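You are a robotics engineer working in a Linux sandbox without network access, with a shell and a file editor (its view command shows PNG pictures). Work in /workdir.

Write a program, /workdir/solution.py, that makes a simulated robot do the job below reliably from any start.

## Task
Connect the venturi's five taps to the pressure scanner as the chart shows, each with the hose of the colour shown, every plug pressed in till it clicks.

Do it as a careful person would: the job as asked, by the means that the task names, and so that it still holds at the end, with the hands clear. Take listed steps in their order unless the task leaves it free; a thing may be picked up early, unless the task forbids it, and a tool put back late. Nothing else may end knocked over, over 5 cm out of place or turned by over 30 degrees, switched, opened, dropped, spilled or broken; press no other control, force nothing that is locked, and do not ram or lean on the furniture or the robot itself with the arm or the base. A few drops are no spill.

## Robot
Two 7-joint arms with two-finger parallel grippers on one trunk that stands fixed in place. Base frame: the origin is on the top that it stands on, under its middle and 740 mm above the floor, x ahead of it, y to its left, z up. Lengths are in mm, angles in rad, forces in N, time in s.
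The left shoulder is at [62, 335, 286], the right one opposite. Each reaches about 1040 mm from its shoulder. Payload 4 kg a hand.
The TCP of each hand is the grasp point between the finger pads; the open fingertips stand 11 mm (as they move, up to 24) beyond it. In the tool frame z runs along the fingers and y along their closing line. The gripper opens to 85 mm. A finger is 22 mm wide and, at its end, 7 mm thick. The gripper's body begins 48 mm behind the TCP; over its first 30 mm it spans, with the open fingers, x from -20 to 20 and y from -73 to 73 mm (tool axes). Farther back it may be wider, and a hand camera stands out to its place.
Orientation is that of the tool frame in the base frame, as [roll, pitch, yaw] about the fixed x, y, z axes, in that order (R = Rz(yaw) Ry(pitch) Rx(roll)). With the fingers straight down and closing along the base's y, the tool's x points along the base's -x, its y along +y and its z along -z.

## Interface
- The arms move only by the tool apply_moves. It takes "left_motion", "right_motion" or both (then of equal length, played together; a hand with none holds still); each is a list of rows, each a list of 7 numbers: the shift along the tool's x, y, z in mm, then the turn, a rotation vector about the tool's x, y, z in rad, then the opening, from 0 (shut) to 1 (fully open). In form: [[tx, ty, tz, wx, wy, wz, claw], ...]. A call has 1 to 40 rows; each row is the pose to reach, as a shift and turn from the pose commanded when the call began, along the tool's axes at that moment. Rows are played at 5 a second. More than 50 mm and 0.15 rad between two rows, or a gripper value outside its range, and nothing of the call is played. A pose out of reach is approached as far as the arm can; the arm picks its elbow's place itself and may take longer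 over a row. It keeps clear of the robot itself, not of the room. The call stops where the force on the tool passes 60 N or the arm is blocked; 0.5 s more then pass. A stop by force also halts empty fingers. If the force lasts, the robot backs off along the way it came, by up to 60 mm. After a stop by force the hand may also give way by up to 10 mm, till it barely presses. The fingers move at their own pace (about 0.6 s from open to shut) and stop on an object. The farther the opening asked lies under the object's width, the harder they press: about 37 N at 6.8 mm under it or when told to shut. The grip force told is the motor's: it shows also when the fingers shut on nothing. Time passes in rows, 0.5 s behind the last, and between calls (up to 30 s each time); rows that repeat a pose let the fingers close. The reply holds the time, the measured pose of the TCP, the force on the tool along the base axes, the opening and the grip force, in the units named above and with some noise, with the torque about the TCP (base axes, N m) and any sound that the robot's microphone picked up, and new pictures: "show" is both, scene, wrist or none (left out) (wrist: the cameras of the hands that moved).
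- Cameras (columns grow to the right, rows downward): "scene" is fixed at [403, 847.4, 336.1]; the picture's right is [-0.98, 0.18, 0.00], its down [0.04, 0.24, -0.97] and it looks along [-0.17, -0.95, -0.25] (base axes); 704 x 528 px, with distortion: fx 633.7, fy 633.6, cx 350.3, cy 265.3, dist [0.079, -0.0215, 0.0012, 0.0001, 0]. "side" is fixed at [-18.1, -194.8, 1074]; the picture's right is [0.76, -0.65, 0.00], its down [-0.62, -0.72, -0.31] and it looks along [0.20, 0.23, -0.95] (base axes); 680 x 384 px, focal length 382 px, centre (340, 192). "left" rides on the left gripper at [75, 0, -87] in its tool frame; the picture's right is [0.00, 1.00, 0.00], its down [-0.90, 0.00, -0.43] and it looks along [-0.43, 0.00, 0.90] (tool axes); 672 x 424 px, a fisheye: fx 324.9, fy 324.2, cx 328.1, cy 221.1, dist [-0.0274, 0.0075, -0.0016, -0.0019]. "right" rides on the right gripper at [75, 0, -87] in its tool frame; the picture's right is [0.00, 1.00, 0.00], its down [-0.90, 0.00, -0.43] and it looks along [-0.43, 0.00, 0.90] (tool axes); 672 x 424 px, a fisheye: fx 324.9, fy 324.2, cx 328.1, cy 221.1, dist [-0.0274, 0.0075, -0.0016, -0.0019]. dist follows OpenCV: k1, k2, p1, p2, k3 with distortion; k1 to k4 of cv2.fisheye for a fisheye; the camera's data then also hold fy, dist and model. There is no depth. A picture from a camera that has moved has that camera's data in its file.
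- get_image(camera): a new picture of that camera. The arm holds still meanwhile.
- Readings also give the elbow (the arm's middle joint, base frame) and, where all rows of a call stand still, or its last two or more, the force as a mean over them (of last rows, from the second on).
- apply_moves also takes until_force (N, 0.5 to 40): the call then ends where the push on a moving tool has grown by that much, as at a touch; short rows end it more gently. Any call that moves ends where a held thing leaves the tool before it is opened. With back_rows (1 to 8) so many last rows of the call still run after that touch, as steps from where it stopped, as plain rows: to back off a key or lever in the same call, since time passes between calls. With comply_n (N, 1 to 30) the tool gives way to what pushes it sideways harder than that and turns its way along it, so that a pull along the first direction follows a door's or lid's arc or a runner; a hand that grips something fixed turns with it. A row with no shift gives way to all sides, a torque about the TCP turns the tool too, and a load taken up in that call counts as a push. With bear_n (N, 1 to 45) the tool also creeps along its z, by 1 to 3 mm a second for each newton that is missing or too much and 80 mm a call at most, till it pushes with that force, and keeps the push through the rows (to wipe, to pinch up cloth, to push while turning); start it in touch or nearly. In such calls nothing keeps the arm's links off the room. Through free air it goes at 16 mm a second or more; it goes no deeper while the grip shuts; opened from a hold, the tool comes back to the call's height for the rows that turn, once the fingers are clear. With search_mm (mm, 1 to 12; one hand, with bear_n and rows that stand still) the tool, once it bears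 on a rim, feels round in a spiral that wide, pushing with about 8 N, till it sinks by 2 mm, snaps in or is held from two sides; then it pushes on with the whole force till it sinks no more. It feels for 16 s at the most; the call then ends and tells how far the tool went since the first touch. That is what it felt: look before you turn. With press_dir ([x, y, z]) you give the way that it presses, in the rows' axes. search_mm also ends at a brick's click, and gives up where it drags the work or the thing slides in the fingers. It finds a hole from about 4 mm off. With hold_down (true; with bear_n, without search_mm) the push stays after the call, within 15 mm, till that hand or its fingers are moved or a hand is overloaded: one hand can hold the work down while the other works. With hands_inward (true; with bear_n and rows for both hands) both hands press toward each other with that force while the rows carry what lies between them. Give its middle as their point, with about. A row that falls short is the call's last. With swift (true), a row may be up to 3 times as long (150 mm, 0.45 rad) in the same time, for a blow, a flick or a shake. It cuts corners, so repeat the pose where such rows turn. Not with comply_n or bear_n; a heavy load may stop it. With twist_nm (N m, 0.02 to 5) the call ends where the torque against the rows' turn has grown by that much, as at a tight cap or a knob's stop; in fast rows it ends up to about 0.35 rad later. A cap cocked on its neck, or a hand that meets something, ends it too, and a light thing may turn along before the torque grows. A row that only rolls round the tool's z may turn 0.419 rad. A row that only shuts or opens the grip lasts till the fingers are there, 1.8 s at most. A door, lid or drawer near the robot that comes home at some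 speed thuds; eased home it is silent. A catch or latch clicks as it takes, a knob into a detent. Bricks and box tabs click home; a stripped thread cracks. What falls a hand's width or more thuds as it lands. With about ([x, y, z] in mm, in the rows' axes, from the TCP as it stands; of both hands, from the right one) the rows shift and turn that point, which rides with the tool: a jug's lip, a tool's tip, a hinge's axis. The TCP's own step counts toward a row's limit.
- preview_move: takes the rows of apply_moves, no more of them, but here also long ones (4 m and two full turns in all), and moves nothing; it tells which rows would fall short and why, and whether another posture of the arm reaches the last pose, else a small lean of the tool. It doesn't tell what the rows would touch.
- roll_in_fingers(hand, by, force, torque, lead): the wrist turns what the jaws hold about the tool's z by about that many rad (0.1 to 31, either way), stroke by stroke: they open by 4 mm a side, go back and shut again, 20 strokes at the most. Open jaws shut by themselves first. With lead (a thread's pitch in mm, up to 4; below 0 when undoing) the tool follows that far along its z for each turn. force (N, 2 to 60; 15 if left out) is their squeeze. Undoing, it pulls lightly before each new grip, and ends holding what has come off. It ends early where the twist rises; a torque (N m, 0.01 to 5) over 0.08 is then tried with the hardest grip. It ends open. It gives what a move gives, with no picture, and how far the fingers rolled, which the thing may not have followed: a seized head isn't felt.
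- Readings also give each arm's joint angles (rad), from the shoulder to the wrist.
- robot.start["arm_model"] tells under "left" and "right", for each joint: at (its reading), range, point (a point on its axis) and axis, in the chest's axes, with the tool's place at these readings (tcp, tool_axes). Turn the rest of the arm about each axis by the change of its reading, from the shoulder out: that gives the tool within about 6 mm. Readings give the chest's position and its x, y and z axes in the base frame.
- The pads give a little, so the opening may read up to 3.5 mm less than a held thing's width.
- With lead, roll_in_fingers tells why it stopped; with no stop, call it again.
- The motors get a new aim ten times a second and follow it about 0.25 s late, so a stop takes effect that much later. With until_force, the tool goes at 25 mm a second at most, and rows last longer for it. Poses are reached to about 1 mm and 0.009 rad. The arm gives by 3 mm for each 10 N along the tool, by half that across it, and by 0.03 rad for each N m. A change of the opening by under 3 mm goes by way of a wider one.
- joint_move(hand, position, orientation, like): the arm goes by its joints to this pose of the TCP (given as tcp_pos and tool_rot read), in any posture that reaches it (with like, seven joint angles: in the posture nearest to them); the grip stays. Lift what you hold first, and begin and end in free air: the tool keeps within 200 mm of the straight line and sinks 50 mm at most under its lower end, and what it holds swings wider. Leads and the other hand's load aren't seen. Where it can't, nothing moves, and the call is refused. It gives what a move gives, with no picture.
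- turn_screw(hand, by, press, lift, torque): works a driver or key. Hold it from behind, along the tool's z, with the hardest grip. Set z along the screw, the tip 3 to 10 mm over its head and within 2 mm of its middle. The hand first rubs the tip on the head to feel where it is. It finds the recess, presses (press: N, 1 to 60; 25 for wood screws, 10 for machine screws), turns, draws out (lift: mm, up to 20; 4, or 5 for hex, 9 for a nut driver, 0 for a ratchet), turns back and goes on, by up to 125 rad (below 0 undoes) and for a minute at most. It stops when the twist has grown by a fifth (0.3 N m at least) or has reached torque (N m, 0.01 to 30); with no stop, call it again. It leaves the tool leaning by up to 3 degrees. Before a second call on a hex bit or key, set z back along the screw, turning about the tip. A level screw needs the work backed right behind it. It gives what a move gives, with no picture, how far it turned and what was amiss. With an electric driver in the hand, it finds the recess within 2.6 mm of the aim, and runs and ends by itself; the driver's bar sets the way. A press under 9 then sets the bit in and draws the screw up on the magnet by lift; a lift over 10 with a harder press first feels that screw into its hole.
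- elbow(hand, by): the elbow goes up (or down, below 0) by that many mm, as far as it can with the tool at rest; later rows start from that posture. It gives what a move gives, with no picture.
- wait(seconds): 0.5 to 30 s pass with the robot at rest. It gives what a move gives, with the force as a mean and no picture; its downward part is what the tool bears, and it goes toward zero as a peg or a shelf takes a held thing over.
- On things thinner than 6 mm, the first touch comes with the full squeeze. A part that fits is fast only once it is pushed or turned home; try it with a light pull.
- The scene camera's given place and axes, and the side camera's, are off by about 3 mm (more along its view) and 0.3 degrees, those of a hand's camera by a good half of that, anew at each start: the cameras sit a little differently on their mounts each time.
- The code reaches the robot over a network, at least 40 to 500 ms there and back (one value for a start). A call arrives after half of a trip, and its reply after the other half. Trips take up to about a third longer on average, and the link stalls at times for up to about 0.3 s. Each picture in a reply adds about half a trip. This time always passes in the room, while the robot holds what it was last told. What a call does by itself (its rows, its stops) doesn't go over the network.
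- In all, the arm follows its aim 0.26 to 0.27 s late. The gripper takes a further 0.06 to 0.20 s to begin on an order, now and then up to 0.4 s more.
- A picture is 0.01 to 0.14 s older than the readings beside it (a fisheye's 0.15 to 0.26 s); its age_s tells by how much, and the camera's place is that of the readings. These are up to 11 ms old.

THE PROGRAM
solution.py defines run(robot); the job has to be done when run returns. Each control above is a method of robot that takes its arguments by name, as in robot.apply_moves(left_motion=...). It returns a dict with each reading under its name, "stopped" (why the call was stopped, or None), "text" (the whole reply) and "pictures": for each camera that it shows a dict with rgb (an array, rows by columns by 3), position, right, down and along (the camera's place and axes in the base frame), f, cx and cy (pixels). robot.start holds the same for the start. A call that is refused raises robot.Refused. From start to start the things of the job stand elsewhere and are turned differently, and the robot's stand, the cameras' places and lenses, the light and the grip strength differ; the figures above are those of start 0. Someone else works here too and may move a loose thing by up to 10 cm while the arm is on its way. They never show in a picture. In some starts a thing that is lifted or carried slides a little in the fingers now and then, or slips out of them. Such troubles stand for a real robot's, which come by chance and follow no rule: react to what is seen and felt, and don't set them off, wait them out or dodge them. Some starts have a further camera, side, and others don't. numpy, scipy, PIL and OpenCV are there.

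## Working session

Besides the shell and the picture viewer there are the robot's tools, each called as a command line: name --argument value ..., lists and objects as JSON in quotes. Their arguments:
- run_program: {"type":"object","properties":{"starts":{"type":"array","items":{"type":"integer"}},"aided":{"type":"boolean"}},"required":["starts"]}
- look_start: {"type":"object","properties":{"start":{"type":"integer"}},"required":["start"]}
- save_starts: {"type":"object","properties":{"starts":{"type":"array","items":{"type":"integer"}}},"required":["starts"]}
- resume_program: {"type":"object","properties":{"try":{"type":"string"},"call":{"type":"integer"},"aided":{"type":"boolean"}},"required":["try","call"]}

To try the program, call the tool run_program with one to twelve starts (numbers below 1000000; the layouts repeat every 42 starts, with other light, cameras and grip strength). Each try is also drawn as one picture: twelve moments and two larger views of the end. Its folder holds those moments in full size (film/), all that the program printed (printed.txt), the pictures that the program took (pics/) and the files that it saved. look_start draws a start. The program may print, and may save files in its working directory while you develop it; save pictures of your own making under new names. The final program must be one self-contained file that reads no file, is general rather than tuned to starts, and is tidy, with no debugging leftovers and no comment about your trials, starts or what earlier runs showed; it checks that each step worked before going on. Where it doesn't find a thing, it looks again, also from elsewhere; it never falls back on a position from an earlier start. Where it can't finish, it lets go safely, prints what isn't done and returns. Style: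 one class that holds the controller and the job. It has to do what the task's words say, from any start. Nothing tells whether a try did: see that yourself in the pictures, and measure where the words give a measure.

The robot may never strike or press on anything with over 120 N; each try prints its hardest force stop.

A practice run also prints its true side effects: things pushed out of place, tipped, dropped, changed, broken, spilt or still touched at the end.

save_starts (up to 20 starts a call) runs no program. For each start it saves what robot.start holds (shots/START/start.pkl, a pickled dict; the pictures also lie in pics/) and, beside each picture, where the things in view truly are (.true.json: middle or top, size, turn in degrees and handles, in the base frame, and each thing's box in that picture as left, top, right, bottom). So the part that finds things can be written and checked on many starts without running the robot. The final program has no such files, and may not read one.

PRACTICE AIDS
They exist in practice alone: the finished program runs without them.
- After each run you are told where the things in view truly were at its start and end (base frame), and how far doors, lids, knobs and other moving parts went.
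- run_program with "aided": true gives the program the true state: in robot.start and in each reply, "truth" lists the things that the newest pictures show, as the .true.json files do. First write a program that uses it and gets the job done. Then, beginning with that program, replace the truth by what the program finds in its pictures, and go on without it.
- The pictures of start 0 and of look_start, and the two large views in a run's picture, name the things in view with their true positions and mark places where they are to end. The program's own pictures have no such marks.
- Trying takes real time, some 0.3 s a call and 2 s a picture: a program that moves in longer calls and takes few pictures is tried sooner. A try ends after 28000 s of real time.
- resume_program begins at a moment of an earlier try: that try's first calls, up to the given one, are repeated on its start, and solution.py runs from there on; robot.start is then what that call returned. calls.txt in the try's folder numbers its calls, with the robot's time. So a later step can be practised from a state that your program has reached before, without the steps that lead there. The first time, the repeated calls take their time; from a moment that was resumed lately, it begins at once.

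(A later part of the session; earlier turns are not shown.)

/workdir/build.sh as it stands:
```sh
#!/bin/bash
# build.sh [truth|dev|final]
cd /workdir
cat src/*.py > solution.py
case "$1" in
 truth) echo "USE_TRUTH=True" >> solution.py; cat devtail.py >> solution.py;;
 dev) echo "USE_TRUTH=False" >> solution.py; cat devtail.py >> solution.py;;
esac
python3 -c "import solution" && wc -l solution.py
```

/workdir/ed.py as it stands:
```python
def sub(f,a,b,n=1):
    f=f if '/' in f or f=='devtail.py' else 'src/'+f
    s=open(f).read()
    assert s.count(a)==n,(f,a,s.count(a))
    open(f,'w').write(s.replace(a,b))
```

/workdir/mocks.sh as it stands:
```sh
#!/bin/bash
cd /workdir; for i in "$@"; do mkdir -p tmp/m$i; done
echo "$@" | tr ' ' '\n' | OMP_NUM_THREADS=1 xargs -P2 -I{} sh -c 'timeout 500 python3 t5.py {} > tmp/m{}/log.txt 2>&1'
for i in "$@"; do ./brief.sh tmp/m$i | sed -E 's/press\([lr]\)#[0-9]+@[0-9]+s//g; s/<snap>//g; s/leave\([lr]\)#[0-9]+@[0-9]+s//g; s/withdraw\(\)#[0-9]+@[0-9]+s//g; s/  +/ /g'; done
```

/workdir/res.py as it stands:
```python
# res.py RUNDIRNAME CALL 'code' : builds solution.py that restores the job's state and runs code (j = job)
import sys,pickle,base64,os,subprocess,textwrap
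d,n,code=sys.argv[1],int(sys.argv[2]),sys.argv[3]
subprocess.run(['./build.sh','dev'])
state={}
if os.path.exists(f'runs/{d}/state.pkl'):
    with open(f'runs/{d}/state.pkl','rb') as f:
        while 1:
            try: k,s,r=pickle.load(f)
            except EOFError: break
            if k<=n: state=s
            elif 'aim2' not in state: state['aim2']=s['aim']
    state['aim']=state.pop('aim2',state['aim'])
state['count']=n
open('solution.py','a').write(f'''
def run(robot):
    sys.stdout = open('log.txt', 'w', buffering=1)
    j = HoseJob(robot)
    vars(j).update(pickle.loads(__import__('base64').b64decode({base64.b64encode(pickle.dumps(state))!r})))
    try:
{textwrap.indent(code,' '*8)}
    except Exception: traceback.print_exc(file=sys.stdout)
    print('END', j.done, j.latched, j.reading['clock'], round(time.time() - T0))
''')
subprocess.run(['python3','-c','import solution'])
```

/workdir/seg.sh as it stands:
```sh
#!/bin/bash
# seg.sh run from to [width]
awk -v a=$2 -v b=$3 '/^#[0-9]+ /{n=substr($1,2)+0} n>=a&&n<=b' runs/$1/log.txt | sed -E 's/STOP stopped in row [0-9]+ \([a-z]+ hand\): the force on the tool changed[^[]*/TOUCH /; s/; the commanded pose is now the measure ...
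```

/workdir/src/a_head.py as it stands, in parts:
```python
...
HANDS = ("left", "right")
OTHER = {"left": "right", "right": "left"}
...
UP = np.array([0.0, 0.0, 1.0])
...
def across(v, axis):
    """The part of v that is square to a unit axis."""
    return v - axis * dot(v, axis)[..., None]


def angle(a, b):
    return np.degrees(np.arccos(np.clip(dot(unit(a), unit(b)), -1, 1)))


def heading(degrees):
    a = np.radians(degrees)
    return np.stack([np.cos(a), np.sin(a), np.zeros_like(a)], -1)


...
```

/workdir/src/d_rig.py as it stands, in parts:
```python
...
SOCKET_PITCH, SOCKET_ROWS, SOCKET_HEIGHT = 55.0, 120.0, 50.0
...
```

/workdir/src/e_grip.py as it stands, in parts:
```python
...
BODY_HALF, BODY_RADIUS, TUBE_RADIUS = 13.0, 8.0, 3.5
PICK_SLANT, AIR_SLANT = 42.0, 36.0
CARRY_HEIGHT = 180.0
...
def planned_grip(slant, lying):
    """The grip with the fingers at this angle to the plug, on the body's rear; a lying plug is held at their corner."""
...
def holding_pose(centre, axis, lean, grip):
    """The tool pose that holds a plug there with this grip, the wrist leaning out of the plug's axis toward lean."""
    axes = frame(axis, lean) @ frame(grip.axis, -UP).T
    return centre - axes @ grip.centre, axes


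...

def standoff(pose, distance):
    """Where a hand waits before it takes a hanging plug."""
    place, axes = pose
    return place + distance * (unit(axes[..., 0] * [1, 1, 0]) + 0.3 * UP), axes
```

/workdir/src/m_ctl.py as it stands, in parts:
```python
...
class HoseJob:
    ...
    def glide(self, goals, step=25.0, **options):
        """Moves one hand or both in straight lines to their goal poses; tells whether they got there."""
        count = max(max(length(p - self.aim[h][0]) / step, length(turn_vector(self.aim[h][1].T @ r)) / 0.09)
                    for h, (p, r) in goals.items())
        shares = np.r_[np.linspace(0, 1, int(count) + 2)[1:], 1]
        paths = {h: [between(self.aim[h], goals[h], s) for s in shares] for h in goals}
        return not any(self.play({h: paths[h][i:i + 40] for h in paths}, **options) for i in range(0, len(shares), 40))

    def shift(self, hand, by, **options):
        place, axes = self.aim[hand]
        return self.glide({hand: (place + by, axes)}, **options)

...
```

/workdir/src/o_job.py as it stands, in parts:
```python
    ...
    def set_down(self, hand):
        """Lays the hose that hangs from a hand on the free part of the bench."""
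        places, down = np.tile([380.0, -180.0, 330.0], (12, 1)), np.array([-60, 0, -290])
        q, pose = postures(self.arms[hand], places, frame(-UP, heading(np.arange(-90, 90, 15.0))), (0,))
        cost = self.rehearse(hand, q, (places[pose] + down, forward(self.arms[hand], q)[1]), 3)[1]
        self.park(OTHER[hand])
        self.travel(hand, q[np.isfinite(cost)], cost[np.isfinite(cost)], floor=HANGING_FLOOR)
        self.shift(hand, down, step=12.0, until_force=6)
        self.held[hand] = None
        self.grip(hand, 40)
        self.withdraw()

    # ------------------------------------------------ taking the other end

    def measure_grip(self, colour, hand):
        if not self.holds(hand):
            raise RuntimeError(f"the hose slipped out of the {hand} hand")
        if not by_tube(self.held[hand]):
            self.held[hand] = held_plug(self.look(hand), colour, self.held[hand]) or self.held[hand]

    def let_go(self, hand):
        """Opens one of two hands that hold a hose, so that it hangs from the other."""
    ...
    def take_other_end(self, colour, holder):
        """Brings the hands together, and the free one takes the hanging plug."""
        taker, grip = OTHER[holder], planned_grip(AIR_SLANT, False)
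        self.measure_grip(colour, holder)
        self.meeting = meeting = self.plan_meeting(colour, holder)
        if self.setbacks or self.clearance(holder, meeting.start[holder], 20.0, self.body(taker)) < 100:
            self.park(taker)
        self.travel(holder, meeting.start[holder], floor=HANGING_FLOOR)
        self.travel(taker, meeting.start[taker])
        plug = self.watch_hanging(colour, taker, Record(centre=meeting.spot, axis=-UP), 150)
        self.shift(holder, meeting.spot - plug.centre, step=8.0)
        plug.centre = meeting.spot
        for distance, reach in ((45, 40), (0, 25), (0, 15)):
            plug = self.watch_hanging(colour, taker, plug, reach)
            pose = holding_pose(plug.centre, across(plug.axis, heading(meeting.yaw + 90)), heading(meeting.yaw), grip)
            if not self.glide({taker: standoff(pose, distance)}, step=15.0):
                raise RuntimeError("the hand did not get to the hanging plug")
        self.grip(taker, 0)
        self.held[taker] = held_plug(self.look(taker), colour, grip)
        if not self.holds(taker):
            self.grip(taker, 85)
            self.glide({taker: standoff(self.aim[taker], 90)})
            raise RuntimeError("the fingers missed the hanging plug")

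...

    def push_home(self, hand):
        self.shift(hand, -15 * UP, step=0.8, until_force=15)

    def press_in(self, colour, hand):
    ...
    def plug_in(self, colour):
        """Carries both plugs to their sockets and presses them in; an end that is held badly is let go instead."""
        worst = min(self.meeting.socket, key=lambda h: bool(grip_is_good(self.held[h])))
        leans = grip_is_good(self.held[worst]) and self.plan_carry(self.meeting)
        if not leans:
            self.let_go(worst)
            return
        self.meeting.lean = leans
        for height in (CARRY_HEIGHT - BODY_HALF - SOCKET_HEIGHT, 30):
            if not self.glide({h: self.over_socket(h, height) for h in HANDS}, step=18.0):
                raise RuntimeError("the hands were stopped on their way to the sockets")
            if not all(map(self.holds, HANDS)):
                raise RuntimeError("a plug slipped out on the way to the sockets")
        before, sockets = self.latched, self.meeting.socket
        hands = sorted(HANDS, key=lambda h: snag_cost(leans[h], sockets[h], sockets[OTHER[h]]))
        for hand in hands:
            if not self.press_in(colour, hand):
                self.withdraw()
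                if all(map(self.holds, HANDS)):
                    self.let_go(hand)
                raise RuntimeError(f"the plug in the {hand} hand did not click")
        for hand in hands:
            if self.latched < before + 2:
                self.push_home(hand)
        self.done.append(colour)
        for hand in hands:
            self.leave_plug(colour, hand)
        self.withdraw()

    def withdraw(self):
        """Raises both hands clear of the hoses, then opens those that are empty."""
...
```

```bash
cd /workdir && cat st5.py; python3 st5.py 015 | head -90
```

```text
from dev import *
rows=[]
for d in sorted(sum((glob.glob(f'runs/{r}_start*') for r in sys.argv[1:]),[])):
    d=d[5:]; C=calls(d); grips={}
    for k,(name,a,r) in enumerate(C):
        if name=='held_plug' and C[k-1][0]=='hanging_plug' and C[k-1][1][3]==15 and C[k-1][2]:
            n=a[0][1]; args=pickle.load(open(f'runs/{d}/v{n:04d}.pkl','rb'))[0]; hand=args[1]; p,R,w=args[4][hand]; hp,hR,hw=args[4][OTHER[hand]]
            if n-C[k-1][1][0][1]>3: continue
            pl=C[k-1][2]; out=unit(R[:,0]*[1,1,0])
            hg=[c[2] for c in C[:k] if c[0]=='held_plug' and c[2]][-1]
            rows.append((abs(np.degrees(np.arcsin(pl.axis@np.cross(UP,out)))),np.degrees(np.arcsin(pl.axis@out)),d,n,a[1],round(w,1),r and r.centre[[0,2]].round(1),r and round(angle(r.axis,UP)),'holder',round(angle(hg.axis,UP)*np.sign(hg.axis[0])) if hw>10 else 'tube',((pl.centre-hp)@hR).round(),(pl.axis@hR).round(2)))
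rows.sort(key=lambda r:-r[0])
for i,r in enumerate(rows):
    if i<16 or not 13<r[5]<18: print(round(r[0]),round(r[1]),*r[2:])
print(len(rows),np.percentile([r[0] for r in rows],[25,50,75,90]),np.percentile([r[1] for r in rows],[0,10,50,90,100]))
G=np.array([[*r[6],r[7]] for r in rows if r[7] and 13<r[5]<18]); print(np.percentile(G,[0,5,50,95,100],axis=0))
38 -2 015_start0 287 yellow 3.6 None None holder 36 [-66. -65. 152.] [0.55 0.28 0.78]
37 -8 015_start0 338 yellow 16.8 [ 9.  20.8] 26 holder 42 [-78. -48. 150.] [0.58 0.18 0.79]
35 -10 015_start0 404 yellow 16.9 None None holder 32 [-39. -58. 142.] [0.59 0.13 0.8 ]
35 -11 015_start0 383 yellow 16.7 [ 5.6 26.7] 92 holder 32 [-40. -60. 140.] [0.59 0.13 0.8 ]
34 -12 015_start0 362 yellow 16.8 None None holder 31 [-39. -59. 139.] [0.59 0.1  0.8 ]
26 -24 015_start0 495 yellow 16.1 [ 6.6 24.1] 31 holder 29 [-64.  25. 154.] [ 0.58 -0.14  0.8 ]
26 -19 015_start0 466 yellow 15.9 [ 6.8 25.8] 29 holder tube [-28.  44. 150.] [ 0.01 -0.54  0.84]
22 6 015_start2 191 white 16.0 [ 5.6 22.3] 34 holder 45 [-73.  35. 110.] [-0.31  0.24  0.92]
21 -6 015_start12 326 green 16.0 [ 4.5 24.9] 35 holder 42 [-112.  -26.  151.] [-0.12  0.35  0.93]
18 0 015_start12 253 green 0.1 None None holder tube [-11.  21. 188.] [-0.18  0.25  0.95]
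16 4 015_start11 332 green 16.1 [ 4.6 22.6] 35 holder 37 [-68.  65. 140.] [0.1  0.26 0.96]
15 -3 015_start3 92 red 15.9 [ 8.1 19.7] 36 holder 39 [-71. -18. 184.] [0.26 0.08 0.96]
15 -7 015_start10 137 white 15.9 [ 6.8 18.1] 37 holder 43 [-114.    1.  163.] [-0.16  0.24  0.96]
15 7 015_start0 89 red 15.6 [ 4.9 22.2] 36 holder 36 [-70. -65. 152.] [ 0.16 -0.23  0.96]
14 4 015_start10 73 red 15.6 [ 4.7 19.6] 37 holder 43 [-107.   47.  172.] [0.08 0.23 0.97]
14 3 015_start15 428 blue 16.1 [ 3.7 19.6] 35 holder 42 [-105.   54.  174.] [0.1  0.22 0.97]
4 15 015_start15 73 red 0.0 None None holder 45 [-85. -26. 150.] [-0.25  0.09  0.96]
1 14 015_start15 101 red 0.0 None None holder 47 [-81. -23. 160.] [-0.21  0.13  0.97]
79 [ 3.16  8.89 13.18 21.02] [-24.29 -14.03 -10.78   8.02  16.6 ]
[[ 0.2  17.2  26.  ]
 [ 3.5  18.22 34.  ]
 [ 5.1  20.4  36.  ]
 [ 7.3  24.42 38.  ]
 [11.8  26.7  92.  ]]
```

```bash
cd /workdir && ./seg.sh 015_start0 231 262 230
```

```text
#232 442s apply r [329.3 61.4 199. ] F[-0. 0. 0.] w85.4 
 = hanging_plug {centre=[336.96 61.91 182.73] axis=[ 0.19 0.16 -0.97] score=0.81} 
#234 443s wait 
 = hanging_plug {centre=[337.1 61.82 182.4 ] axis=[ 0.2 0.16 -0.97] score=0.81} 
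#236 445s apply r [326.1 59.6 199.2] F[0. 0. 0.] w85.4 
#237 447s apply r [326.1 59.6 199.1] F[ 0. -1. 0.] w15.6 
 = held_plug {centre=[ 5.44 0.33 19.93] axis=[ 0.59 -0.02 0.81] score=0.81} 
>> plug_in [yellow]
 = plan_carry {left:285.00 right:240.00} 
#239 450s apply l [326.8 145.5 198. ] F[-0. 0. -0.] w15.8 r [201.2 259.2 198.8] F[ 1. 0. -0.] w15.6 
#240 452s apply l [326.6 145.3 111. ] F[-0. 0. -0.] w15.8 r [201.2 257.9 111.6] F[ 0. 1. -0.] w15.6 
>> press_in [yellow left]
 = held_plug {centre=[ 1.94 -0.23 25.52] axis=[0.6 0.01 0.8 ] score=0.81} 
#242 454s apply l [328.5 141.7 98.4] F[-0. -0. 1.] w15.8 
#243 457s apply l [328.4 142. 87.7] F[ 0. 1. -0.] w15.8 {'until_force': 6} TOUCH 
 = height_of 5.50 
 = height_of 5.50 
#244 460s apply l [328.5 141.6 85.1] F[0. 2. 1.] w15.8 {'until_force': 15} TOUCH 
#245 462s apply l [327.8 140. 107.3] F[ 0. -1. -1.] w15.8 
 = held_plug {centre=[ 1.73 -0.26 25.67] axis=[0.58 0.01 0.82] score=0.80} 
#247 464s apply l [326.8 142.4 99. ] F[-0. 1. -0.] w15.8 
#248 467s apply l [328. 142.7 87.5] F[ 0. -0. -1.] w15.8 {'until_force': 6} TOUCH 
 = height_of 4.73 
 = height_of 4.73 
#249 470s apply l [327.9 142.7 84.5] F[ 2. 2. -3.] w15.4 {'until_force': 15} TOUCH 
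#250 471s apply l [327.1 141.2 108.8] F[-0. 0. -1.] w15.4 
 = held_plug {centre=[ 1.72 -0.3 25.71] axis=[ 0.54 -0. 0.84] score=0.79} 
#252 473s apply l [327.9 140.2 100.5] F[0. 1. 0.] w15.4 
#253 475s apply l [327.9 140.4 94. ] F[-0. -0. 1.] w15.4 {'until_force': 6} TOUCH 
 = height_of 10.72 
#254 483s apply l [328.7 142.2 85.7] F[ 0. -0. 1.] w15.4 {'bear_n': 16} STOP stopped in row 10 (left hand): it sank and bears again, or is held from two sides ['the left tool went since the first touch: [0.9, 1.7, -7.9]']
 = height_of 2.75 
#255 485s apply l [328.7 142.2 85.7] F[-0. 2. 2.] w15.4 {'until_force': 15} TOUCH 
 = press_in False 
>> withdraw []
#256 489s apply l [329.3 140.5 321.6] F[ 0. -0. 0.] w15.4 r [201.9 258.1 338. ] F[-1. 0. 0.] w15.7 ['right hand out of reach, approached as far as the arm can: row 12 (row 12: the arm would meet the other arm; short by 8.0 mm and 
>> let_go [left]
#257 491s apply l [329.3 140.4 321.2] F[-0. 0. -1.] w85.3 
#258 492s apply l [330.3 139.6 321.1] F[ 1. -0. 1.] w85.3 ['left hand out of reach, approached as far as the arm can: row 1 (row 1: the arm would meet the other arm; short by 20.0 mm and 0.0 rad)']
Setback: the plug in the left hand did not click
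>> withdraw []
#259 492s apply r [201.8 257.8 338.4] F[ 0. -0. -0.] w15.7 ['right hand out of reach, approached as far as the arm can: row 1 (row 1: the arm would meet the other arm; short by 15.0 mm and 0.0 rad)']
>> take_other_end [yellow right]
 = held_plug {centre=[ 5.08 0.44 20.76] axis=[ 0.59 -0.01 0.81] score=0.76} 
 = plan_meeting {cost=4.25 socket={right:[205.05 265.12 49.65] left:[324.93 154.94 47.76]} lean={right:240.00 left:345.00} yaw=24.00 spot=[ 240. -110. 180.]} 
#261 497s joint l [382.6 325.3 345. ] F[0. 1. 0.] w85.3 q[ 0. 0.25 -0.18 1.51 0.17 1.69 0.2 ] 
#262 499s joint l [329.8 512.2 379.6] F[-0. 0. -0.] w85.3 q[-0.43 0.02 0.18 1.6 -0.01 1.52 0.09] 
```

```bash
cd /workdir && cat > tmp/p.py <<'EOF'
from ed import sub
sub('o_job.py','''    def push_home(self, hand):
        self.shift(hand, -15 * UP, step=0.8, until_force=15)
''','''    def push_home(self, hand, force=15):
        self.shift(hand, -15 * UP, step=0.8, until_force=force)
''')
sub('o_job.py','''        taker, grip = OTHER[holder], planned_grip(AIR_SLANT, False)
        self.measure_grip(colour, holder)
''','''        taker = OTHER[holder]
        self.measure_grip(colour, holder)
''')
sub('o_job.py','''            pose = holding_pose(plug.centre, across(plug.axis, heading(meeting.yaw + 90)), heading(meeting.yaw), grip)
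''','''            grip, pose = catching_pose(plug, meeting.yaw)
''')
sub('e_grip.py','''def standoff(pose, distance):
''','''def catching_pose(plug, yaw):
    """The grip and the pose of a hand that takes a hanging plug from this side. It follows a slight tilt only in part."""
    out, side = heading(yaw), heading(yaw + 90)
    grip = planned_grip(AIR_SLANT + np.clip(87 - angle(plug.axis, out), 0, 10), False)
    return grip, holding_pose(plug.centre, plug.axis - side * np.clip(plug.axis @ side, -0.25, 0.25), out, grip)


def standoff(pose, distance):
''')
EOF
PYTHONPATH=. python3 tmp/p.py && grep -h -A6 ">> press_in" runs/015_start*/log.txt | grep -A1 "until_force': 6" | grep height_of | awk '{print $(NF-1)}' | sort -n | tr '\n' ' '; python3 res.py 015_start0 243 '
def tr():
    v=j.look("left"); print("TRUE",[fmt(p) for p in true_plugs(v.truth,"yellow")]); print(fmt(held_plug(v,"yellow",j.held["left"])))
tr()
for f in (15,22,28,35):
    b=j.latched; j.push_home("left",f); print(j.reading["stopped"]); j.height_of("left"); tr()
    if j.latched>b: break
'
```

```text
4.20 4.37 4.68 4.68 4.73 4.73 4.75 4.84 4.90 4.92 4.92 4.96 5.03 5.03 5.06 5.08 5.10 5.12 5.18 5.19 5.19 5.19 5.21 5.25 5.25 5.25 5.26 5.28 5.31 5.32 5.34 5.35 5.36 5.36 5.38 5.38 5.39 5.40 5.40 5.42 5.42 5.42 5.44 5.45 5.45 5.45 5.47 5.48 5.49 5.50 5.50 5.50 5.51 5.53 5.54 5.55 5.55 5.58 5.59 5.61 5.63 5.63 5.64 5.64 5.65 5.66 5.68 5.68 5.68 5.69 5.70 5.71 5.72 5.73 5.73 5.77 5.77 5.80 5.82 5.83 5.86 5.86 5.88 5.88 5.89 5.90 5.93 5.93 5.96 5.97 5.98 6.02 6.05 6.07 6.09 6.11 6.11 6.11 6.15 6.23 6.26 6.28 6.29 6.29 6.32 6.38 6.39 6.85 6.90 6.92 6.99 7.06 9.70 10.09 10.44 10.67 10.75 10.78 11.04 1614 solution.py
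```

resume_program --try "015_start0" --call 243 --aided true

```text
start 0: the program ran to its end; ended at 466 s after 5 calls; force stops 0; side effects: vt yellow hose a is still touched; vt yellow hose b is still touched; picture: runs/016_start0/film.png
truly, at the start (base frame, mm): red pressure hose middle [180.0, -68.0, 9.0]; red hose plug middle [63.0, -62.0, 8.0], turned -80.0 degrees; red hose plug middle [287.0, -23.0, 8.0], turned -80.0 degrees; yellow pressure hose middle [197.0, -320.0, 4.0]; yellow hose plug middle [102.0, -252.0, 8.0], turned -113.0 degrees; yellow hose plug middle [312.0, -340.0, 8.0], turned -113.0 degrees; green pressure hose middle [260.0, -43.0, 4.0]; green hose plug middle [152.0, 2.0, 8.0], turned -99.0 degrees; green hose plug middle [377.0, -35.0, 8.0], turned -99.0 degrees; blue pressure hose middle [280.0, -181.0, 4.0]; blue hose plug middle [162.0, -183.0, 8.0], turned -76.0 degrees; blue hose plug middle [383.0, -127.0, 8.0], turned -76.0 degrees; white pressure hose middle [294.0, -114.0, 4.0]; white hose plug middle [177.0, -103.0, 8.0], turned -82.0 degrees; white hose plug middle [403.0, -72.0, 8.0], turned -82.0 degrees; hose chart middle [532.0, 223.0, 133.0], turned -86.0 degrees
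truly, at the end (base frame, mm): red pressure hose middle [283.0, 308.0, 102.0]; red hose plug middle [325.0, 265.0, 55.0], turned 0.0 degrees; red hose plug middle [205.0, 320.0, 57.0], turned -24.0 degrees; yellow pressure hose middle [275.0, 217.0, 120.0]; yellow hose plug middle [325.0, 154.0, 56.0], turned 91.0 degrees; yellow hose plug middle [204.0, 264.0, 87.0], turned 67.0 degrees; green pressure hose middle [260.0, -43.0, 4.0]; green hose plug middle [152.0, 2.0, 8.0], turned -99.0 degrees; green hose plug middle [377.0, -33.0, 8.0], turned -97.0 degrees; blue pressure hose middle [280.0, -181.0, 4.0]; blue hose plug middle [162.0, -183.0, 8.0], turned -76.0 degrees; blue hose plug middle [383.0, -127.0, 8.0], turned -76.0 degrees; white pressure hose middle [270.0, 148.0, 107.0]; white hose plug middle [205.0, 100.0, 57.0], turned 18.0 degrees; white hose plug middle [325.0, 210.0, 55.0], turned -135.0 degrees; hose chart middle [532.0, 223.0, 133.0], turned -86.0 degrees
```

```bash
cd /workdir && cut -c1-330 runs/016_start0/log.txt | grep -v "= held_plug"; ls runs/016_start0/pics
```

```text
TRUE ['{centre=[325.23 153.54  66.98] axis=[-0.04  0.08 -1.  ] raw=[325. 154.  61.] d=26.10 tilt=4 yaw=91.00}', '{centre=[204.   263.78  93.  ] axis=[ 0.    0.04 -1.  ] raw=[204. 264.  87.] d=27.02 tilt=1 yaw=67.00}']
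{centre=[ 2.44 -0.3  24.74] axis=[0.57 0.01 0.82] score=0.66}
#245 461s apply l [328.6 141.5  84.9] F[-1.  2.  1.] w16.0 {'until_force': 15} STOP stopped in row 13 (left hand): the force on the tool changed by as much as was asked; the commanded pose now lies on the row's line, as far along as the tool go 
stopped in row 13 (left hand): the force on the tool changed by as much as was asked; the commanded pose now lies on the row's line, as far along as the tool got
  = height_of [left] -> 2.80 (0.0s)
TRUE ['{centre=[325.23 153.31  64.96] axis=[-0.04  0.11 -0.99] raw=[325. 154.  59.] d=26.19 tilt=5 yaw=91.00}', '{centre=[203.77 263.77  92.99] axis=[ 0.04  0.04 -1.  ] raw=[204. 264.  87.] d=26.04 tilt=1 yaw=67.00}']
{centre=[ 2.33 -0.31 25.03] axis=[0.57 0.01 0.82] score=0.61}
#247 465s apply l [328.3 141.8  81.7] F[0. 2. 1.] w15.6 {'until_force': 22} STOP stopped in row 17 (left hand): the force on the tool changed by as much as was asked; the commanded pose now lies on the row's line, as far along as the tool go ['heard: snap']
stopped in row 17 (left hand): the force on the tool changed by as much as was asked; the commanded pose now lies on the row's line, as far along as the tool got
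  = height_of [left] -> -0.46 (0.0s)
TRUE ['{centre=[325.23 153.54  61.98] axis=[-0.04  0.08 -1.  ] raw=[325. 154.  56.] d=26.10 tilt=5 yaw=91.00}', '{centre=[204.   263.77  93.  ] axis=[ 0.    0.04 -1.  ] raw=[204. 264.  87.] d=26.02 tilt=1 yaw=67.00}']
{centre=[ 2.34 -0.32 25.05] axis=[0.6  0.01 0.8 ] score=0.59}
END ['red', 'white'] 5 465.4 784
286_left.json
286_left.png
288_left.json
288_left.png
290_left.json
290_left.png
```

```bash
cd /workdir && cat > tmp/p.py <<'EOF'
from ed import sub
sub('o_job.py','''    def push_home(self, hand, force=15):
        self.shift(hand, -15 * UP, step=0.8, until_force=force)
''','''    def push_home(self, hand):
        """Pushes on a plug that stands in its socket, and harder if it doesn't click."""
        before = self.latched
        for force in (15, 26):
            if self.latched <= before:
                self.shift(hand, -15 * UP, step=0.8, until_force=force)
''')
sub('o_job.py','''        self.meeting.lean = leans
        for height in (CARRY_HEIGHT - BODY_HALF - SOCKET_HEIGHT, 30):
''','''        self.meeting.lean, way_back = leans, []
        for height in (CARRY_HEIGHT - BODY_HALF - SOCKET_HEIGHT, 30):
            way_back.insert(0, dict(self.aim))
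''')
sub('o_job.py','''                self.withdraw()
                if all(map(self.holds, HANDS)):
                    self.let_go(hand)
''','''                if all(self.glide(poses, step=15.0) for poses in way_back) and all(map(self.holds, HANDS)):
                    self.let_go(hand)
''')
EOF
PYTHONPATH=. python3 tmp/p.py && ./build.sh dev && ./mocks.sh 0 5 9 10 | cut -c1-200
```

```text
1618 solution.py
tmp/m0 
 pick(red)#29@39s take(l)#47@57s c=0.42 plug(r)#62@68s let(l)#62@68s take(r)#66@68s c=3.66 plug(r)#80@79s let(r)#80@79s take(l)#84@79s c=4.44 plug(r)#98@87s 
 pick(white)#120@95s take(l)#137@107s c=0.99 plug(w)#154@123s 
 pick(yellow)#177@133s take(r)#195@149s c=0.34 plug(y)#209@157s let(r)#209@157s take(l)#213@157s c=2.13 plug(y)#228@167s 
 pick(green)#253@182s take(r)#268@191s c=0.22 plug(g)#281@197s let(r)#281@197s take(l)#285@197s c=0.94 plug(g)#301@210s 
 pick(blue)#324@220s take(l)#341@234s c=3.60 plug(b)#356@244s check()#373@244s plugged()#373@244s !!All five hoses are connected.
tmp/m5 
 pick(red)#33@48s take(l)#49@59s c=4.81 plug(r)#65@73s 
 pick(white)#87@81s take(l)#105@95s c=0.76 plug(w)#122@111s 
 pick(yellow)#145@122s take(r)#162@136s c=1.99 plug(y)#179@153s 
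 pick(green)#203@165s take(l)#220@179s c=0.89 plug(g)#235@189s 
 pick(blue)#258@200s take(r)#273@208s c=0.66 plug(b)#287@216s let(r)#287@216s take(l)#291@216s c=2.12 plug(b)#304@223s check()#321@223s plugged()#321@223s !!All five hoses are connected.
tmp/m9 
 pick(red)#29@38s take(l)#48@57s c=4.58 plug(r)#63@66s 
 pick(blue)#85@74s take(r)#100@83s c=0.50 plug(b)#114@91s 
 pick(white)#136@101s take(r)#150@107s c=1.37 plug(w)#167@124s 
 pick(yellow)#190@135s take(r)#207@148s c=3.11 plug(y)#224@164s 
 pick(green)#248@177s take(l)#263@187s c=0.76 plug(g)#277@198s let(l)#277@198s take(r)#281@198s c=2.14 plug(g)#297@210s check()#314@210s plugged()#314@210s !!All five hoses are connected.
tmp/m10 
 pick(white)#30@41s take(r)#44@48s c=0.39 plug(w)#59@59s let(r)#59@59s take(l)#63@59s c=0.42 plug(w)#76@65s 
 pick(red)#97@72s take(r)#112@80s c=2.42 plug(r)#125@86s 
 pick(yellow)#147@95s take(r)#161@102s c=1.57 plug(y)#176@111s 
 pick(green)#199@124s take(r)#216@137s c=0.69 plug(g)#231@146s 
 pick(blue)#253@155s take(l)#270@167s c=4.55 plug(b)#285@178s !!MOCK LIMIT left [[ 0.7 0.88 0. 0.94 -0.13 2.05 -0.19]] [0.] !!MOCK LIMIT left [[ 0.7 0.88 0. 0.94 -0.13 2.05 -0.19]] [0.] !!MOCK LIMIT l
```

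```bash
cd /workdir && ./build.sh dev && rm -rf old/src017 && cp -r src old/src017 && df -h . | tail -1
```

```text
1618 solution.py
/dev/vda        252G  5.8G   76G   8% /
```

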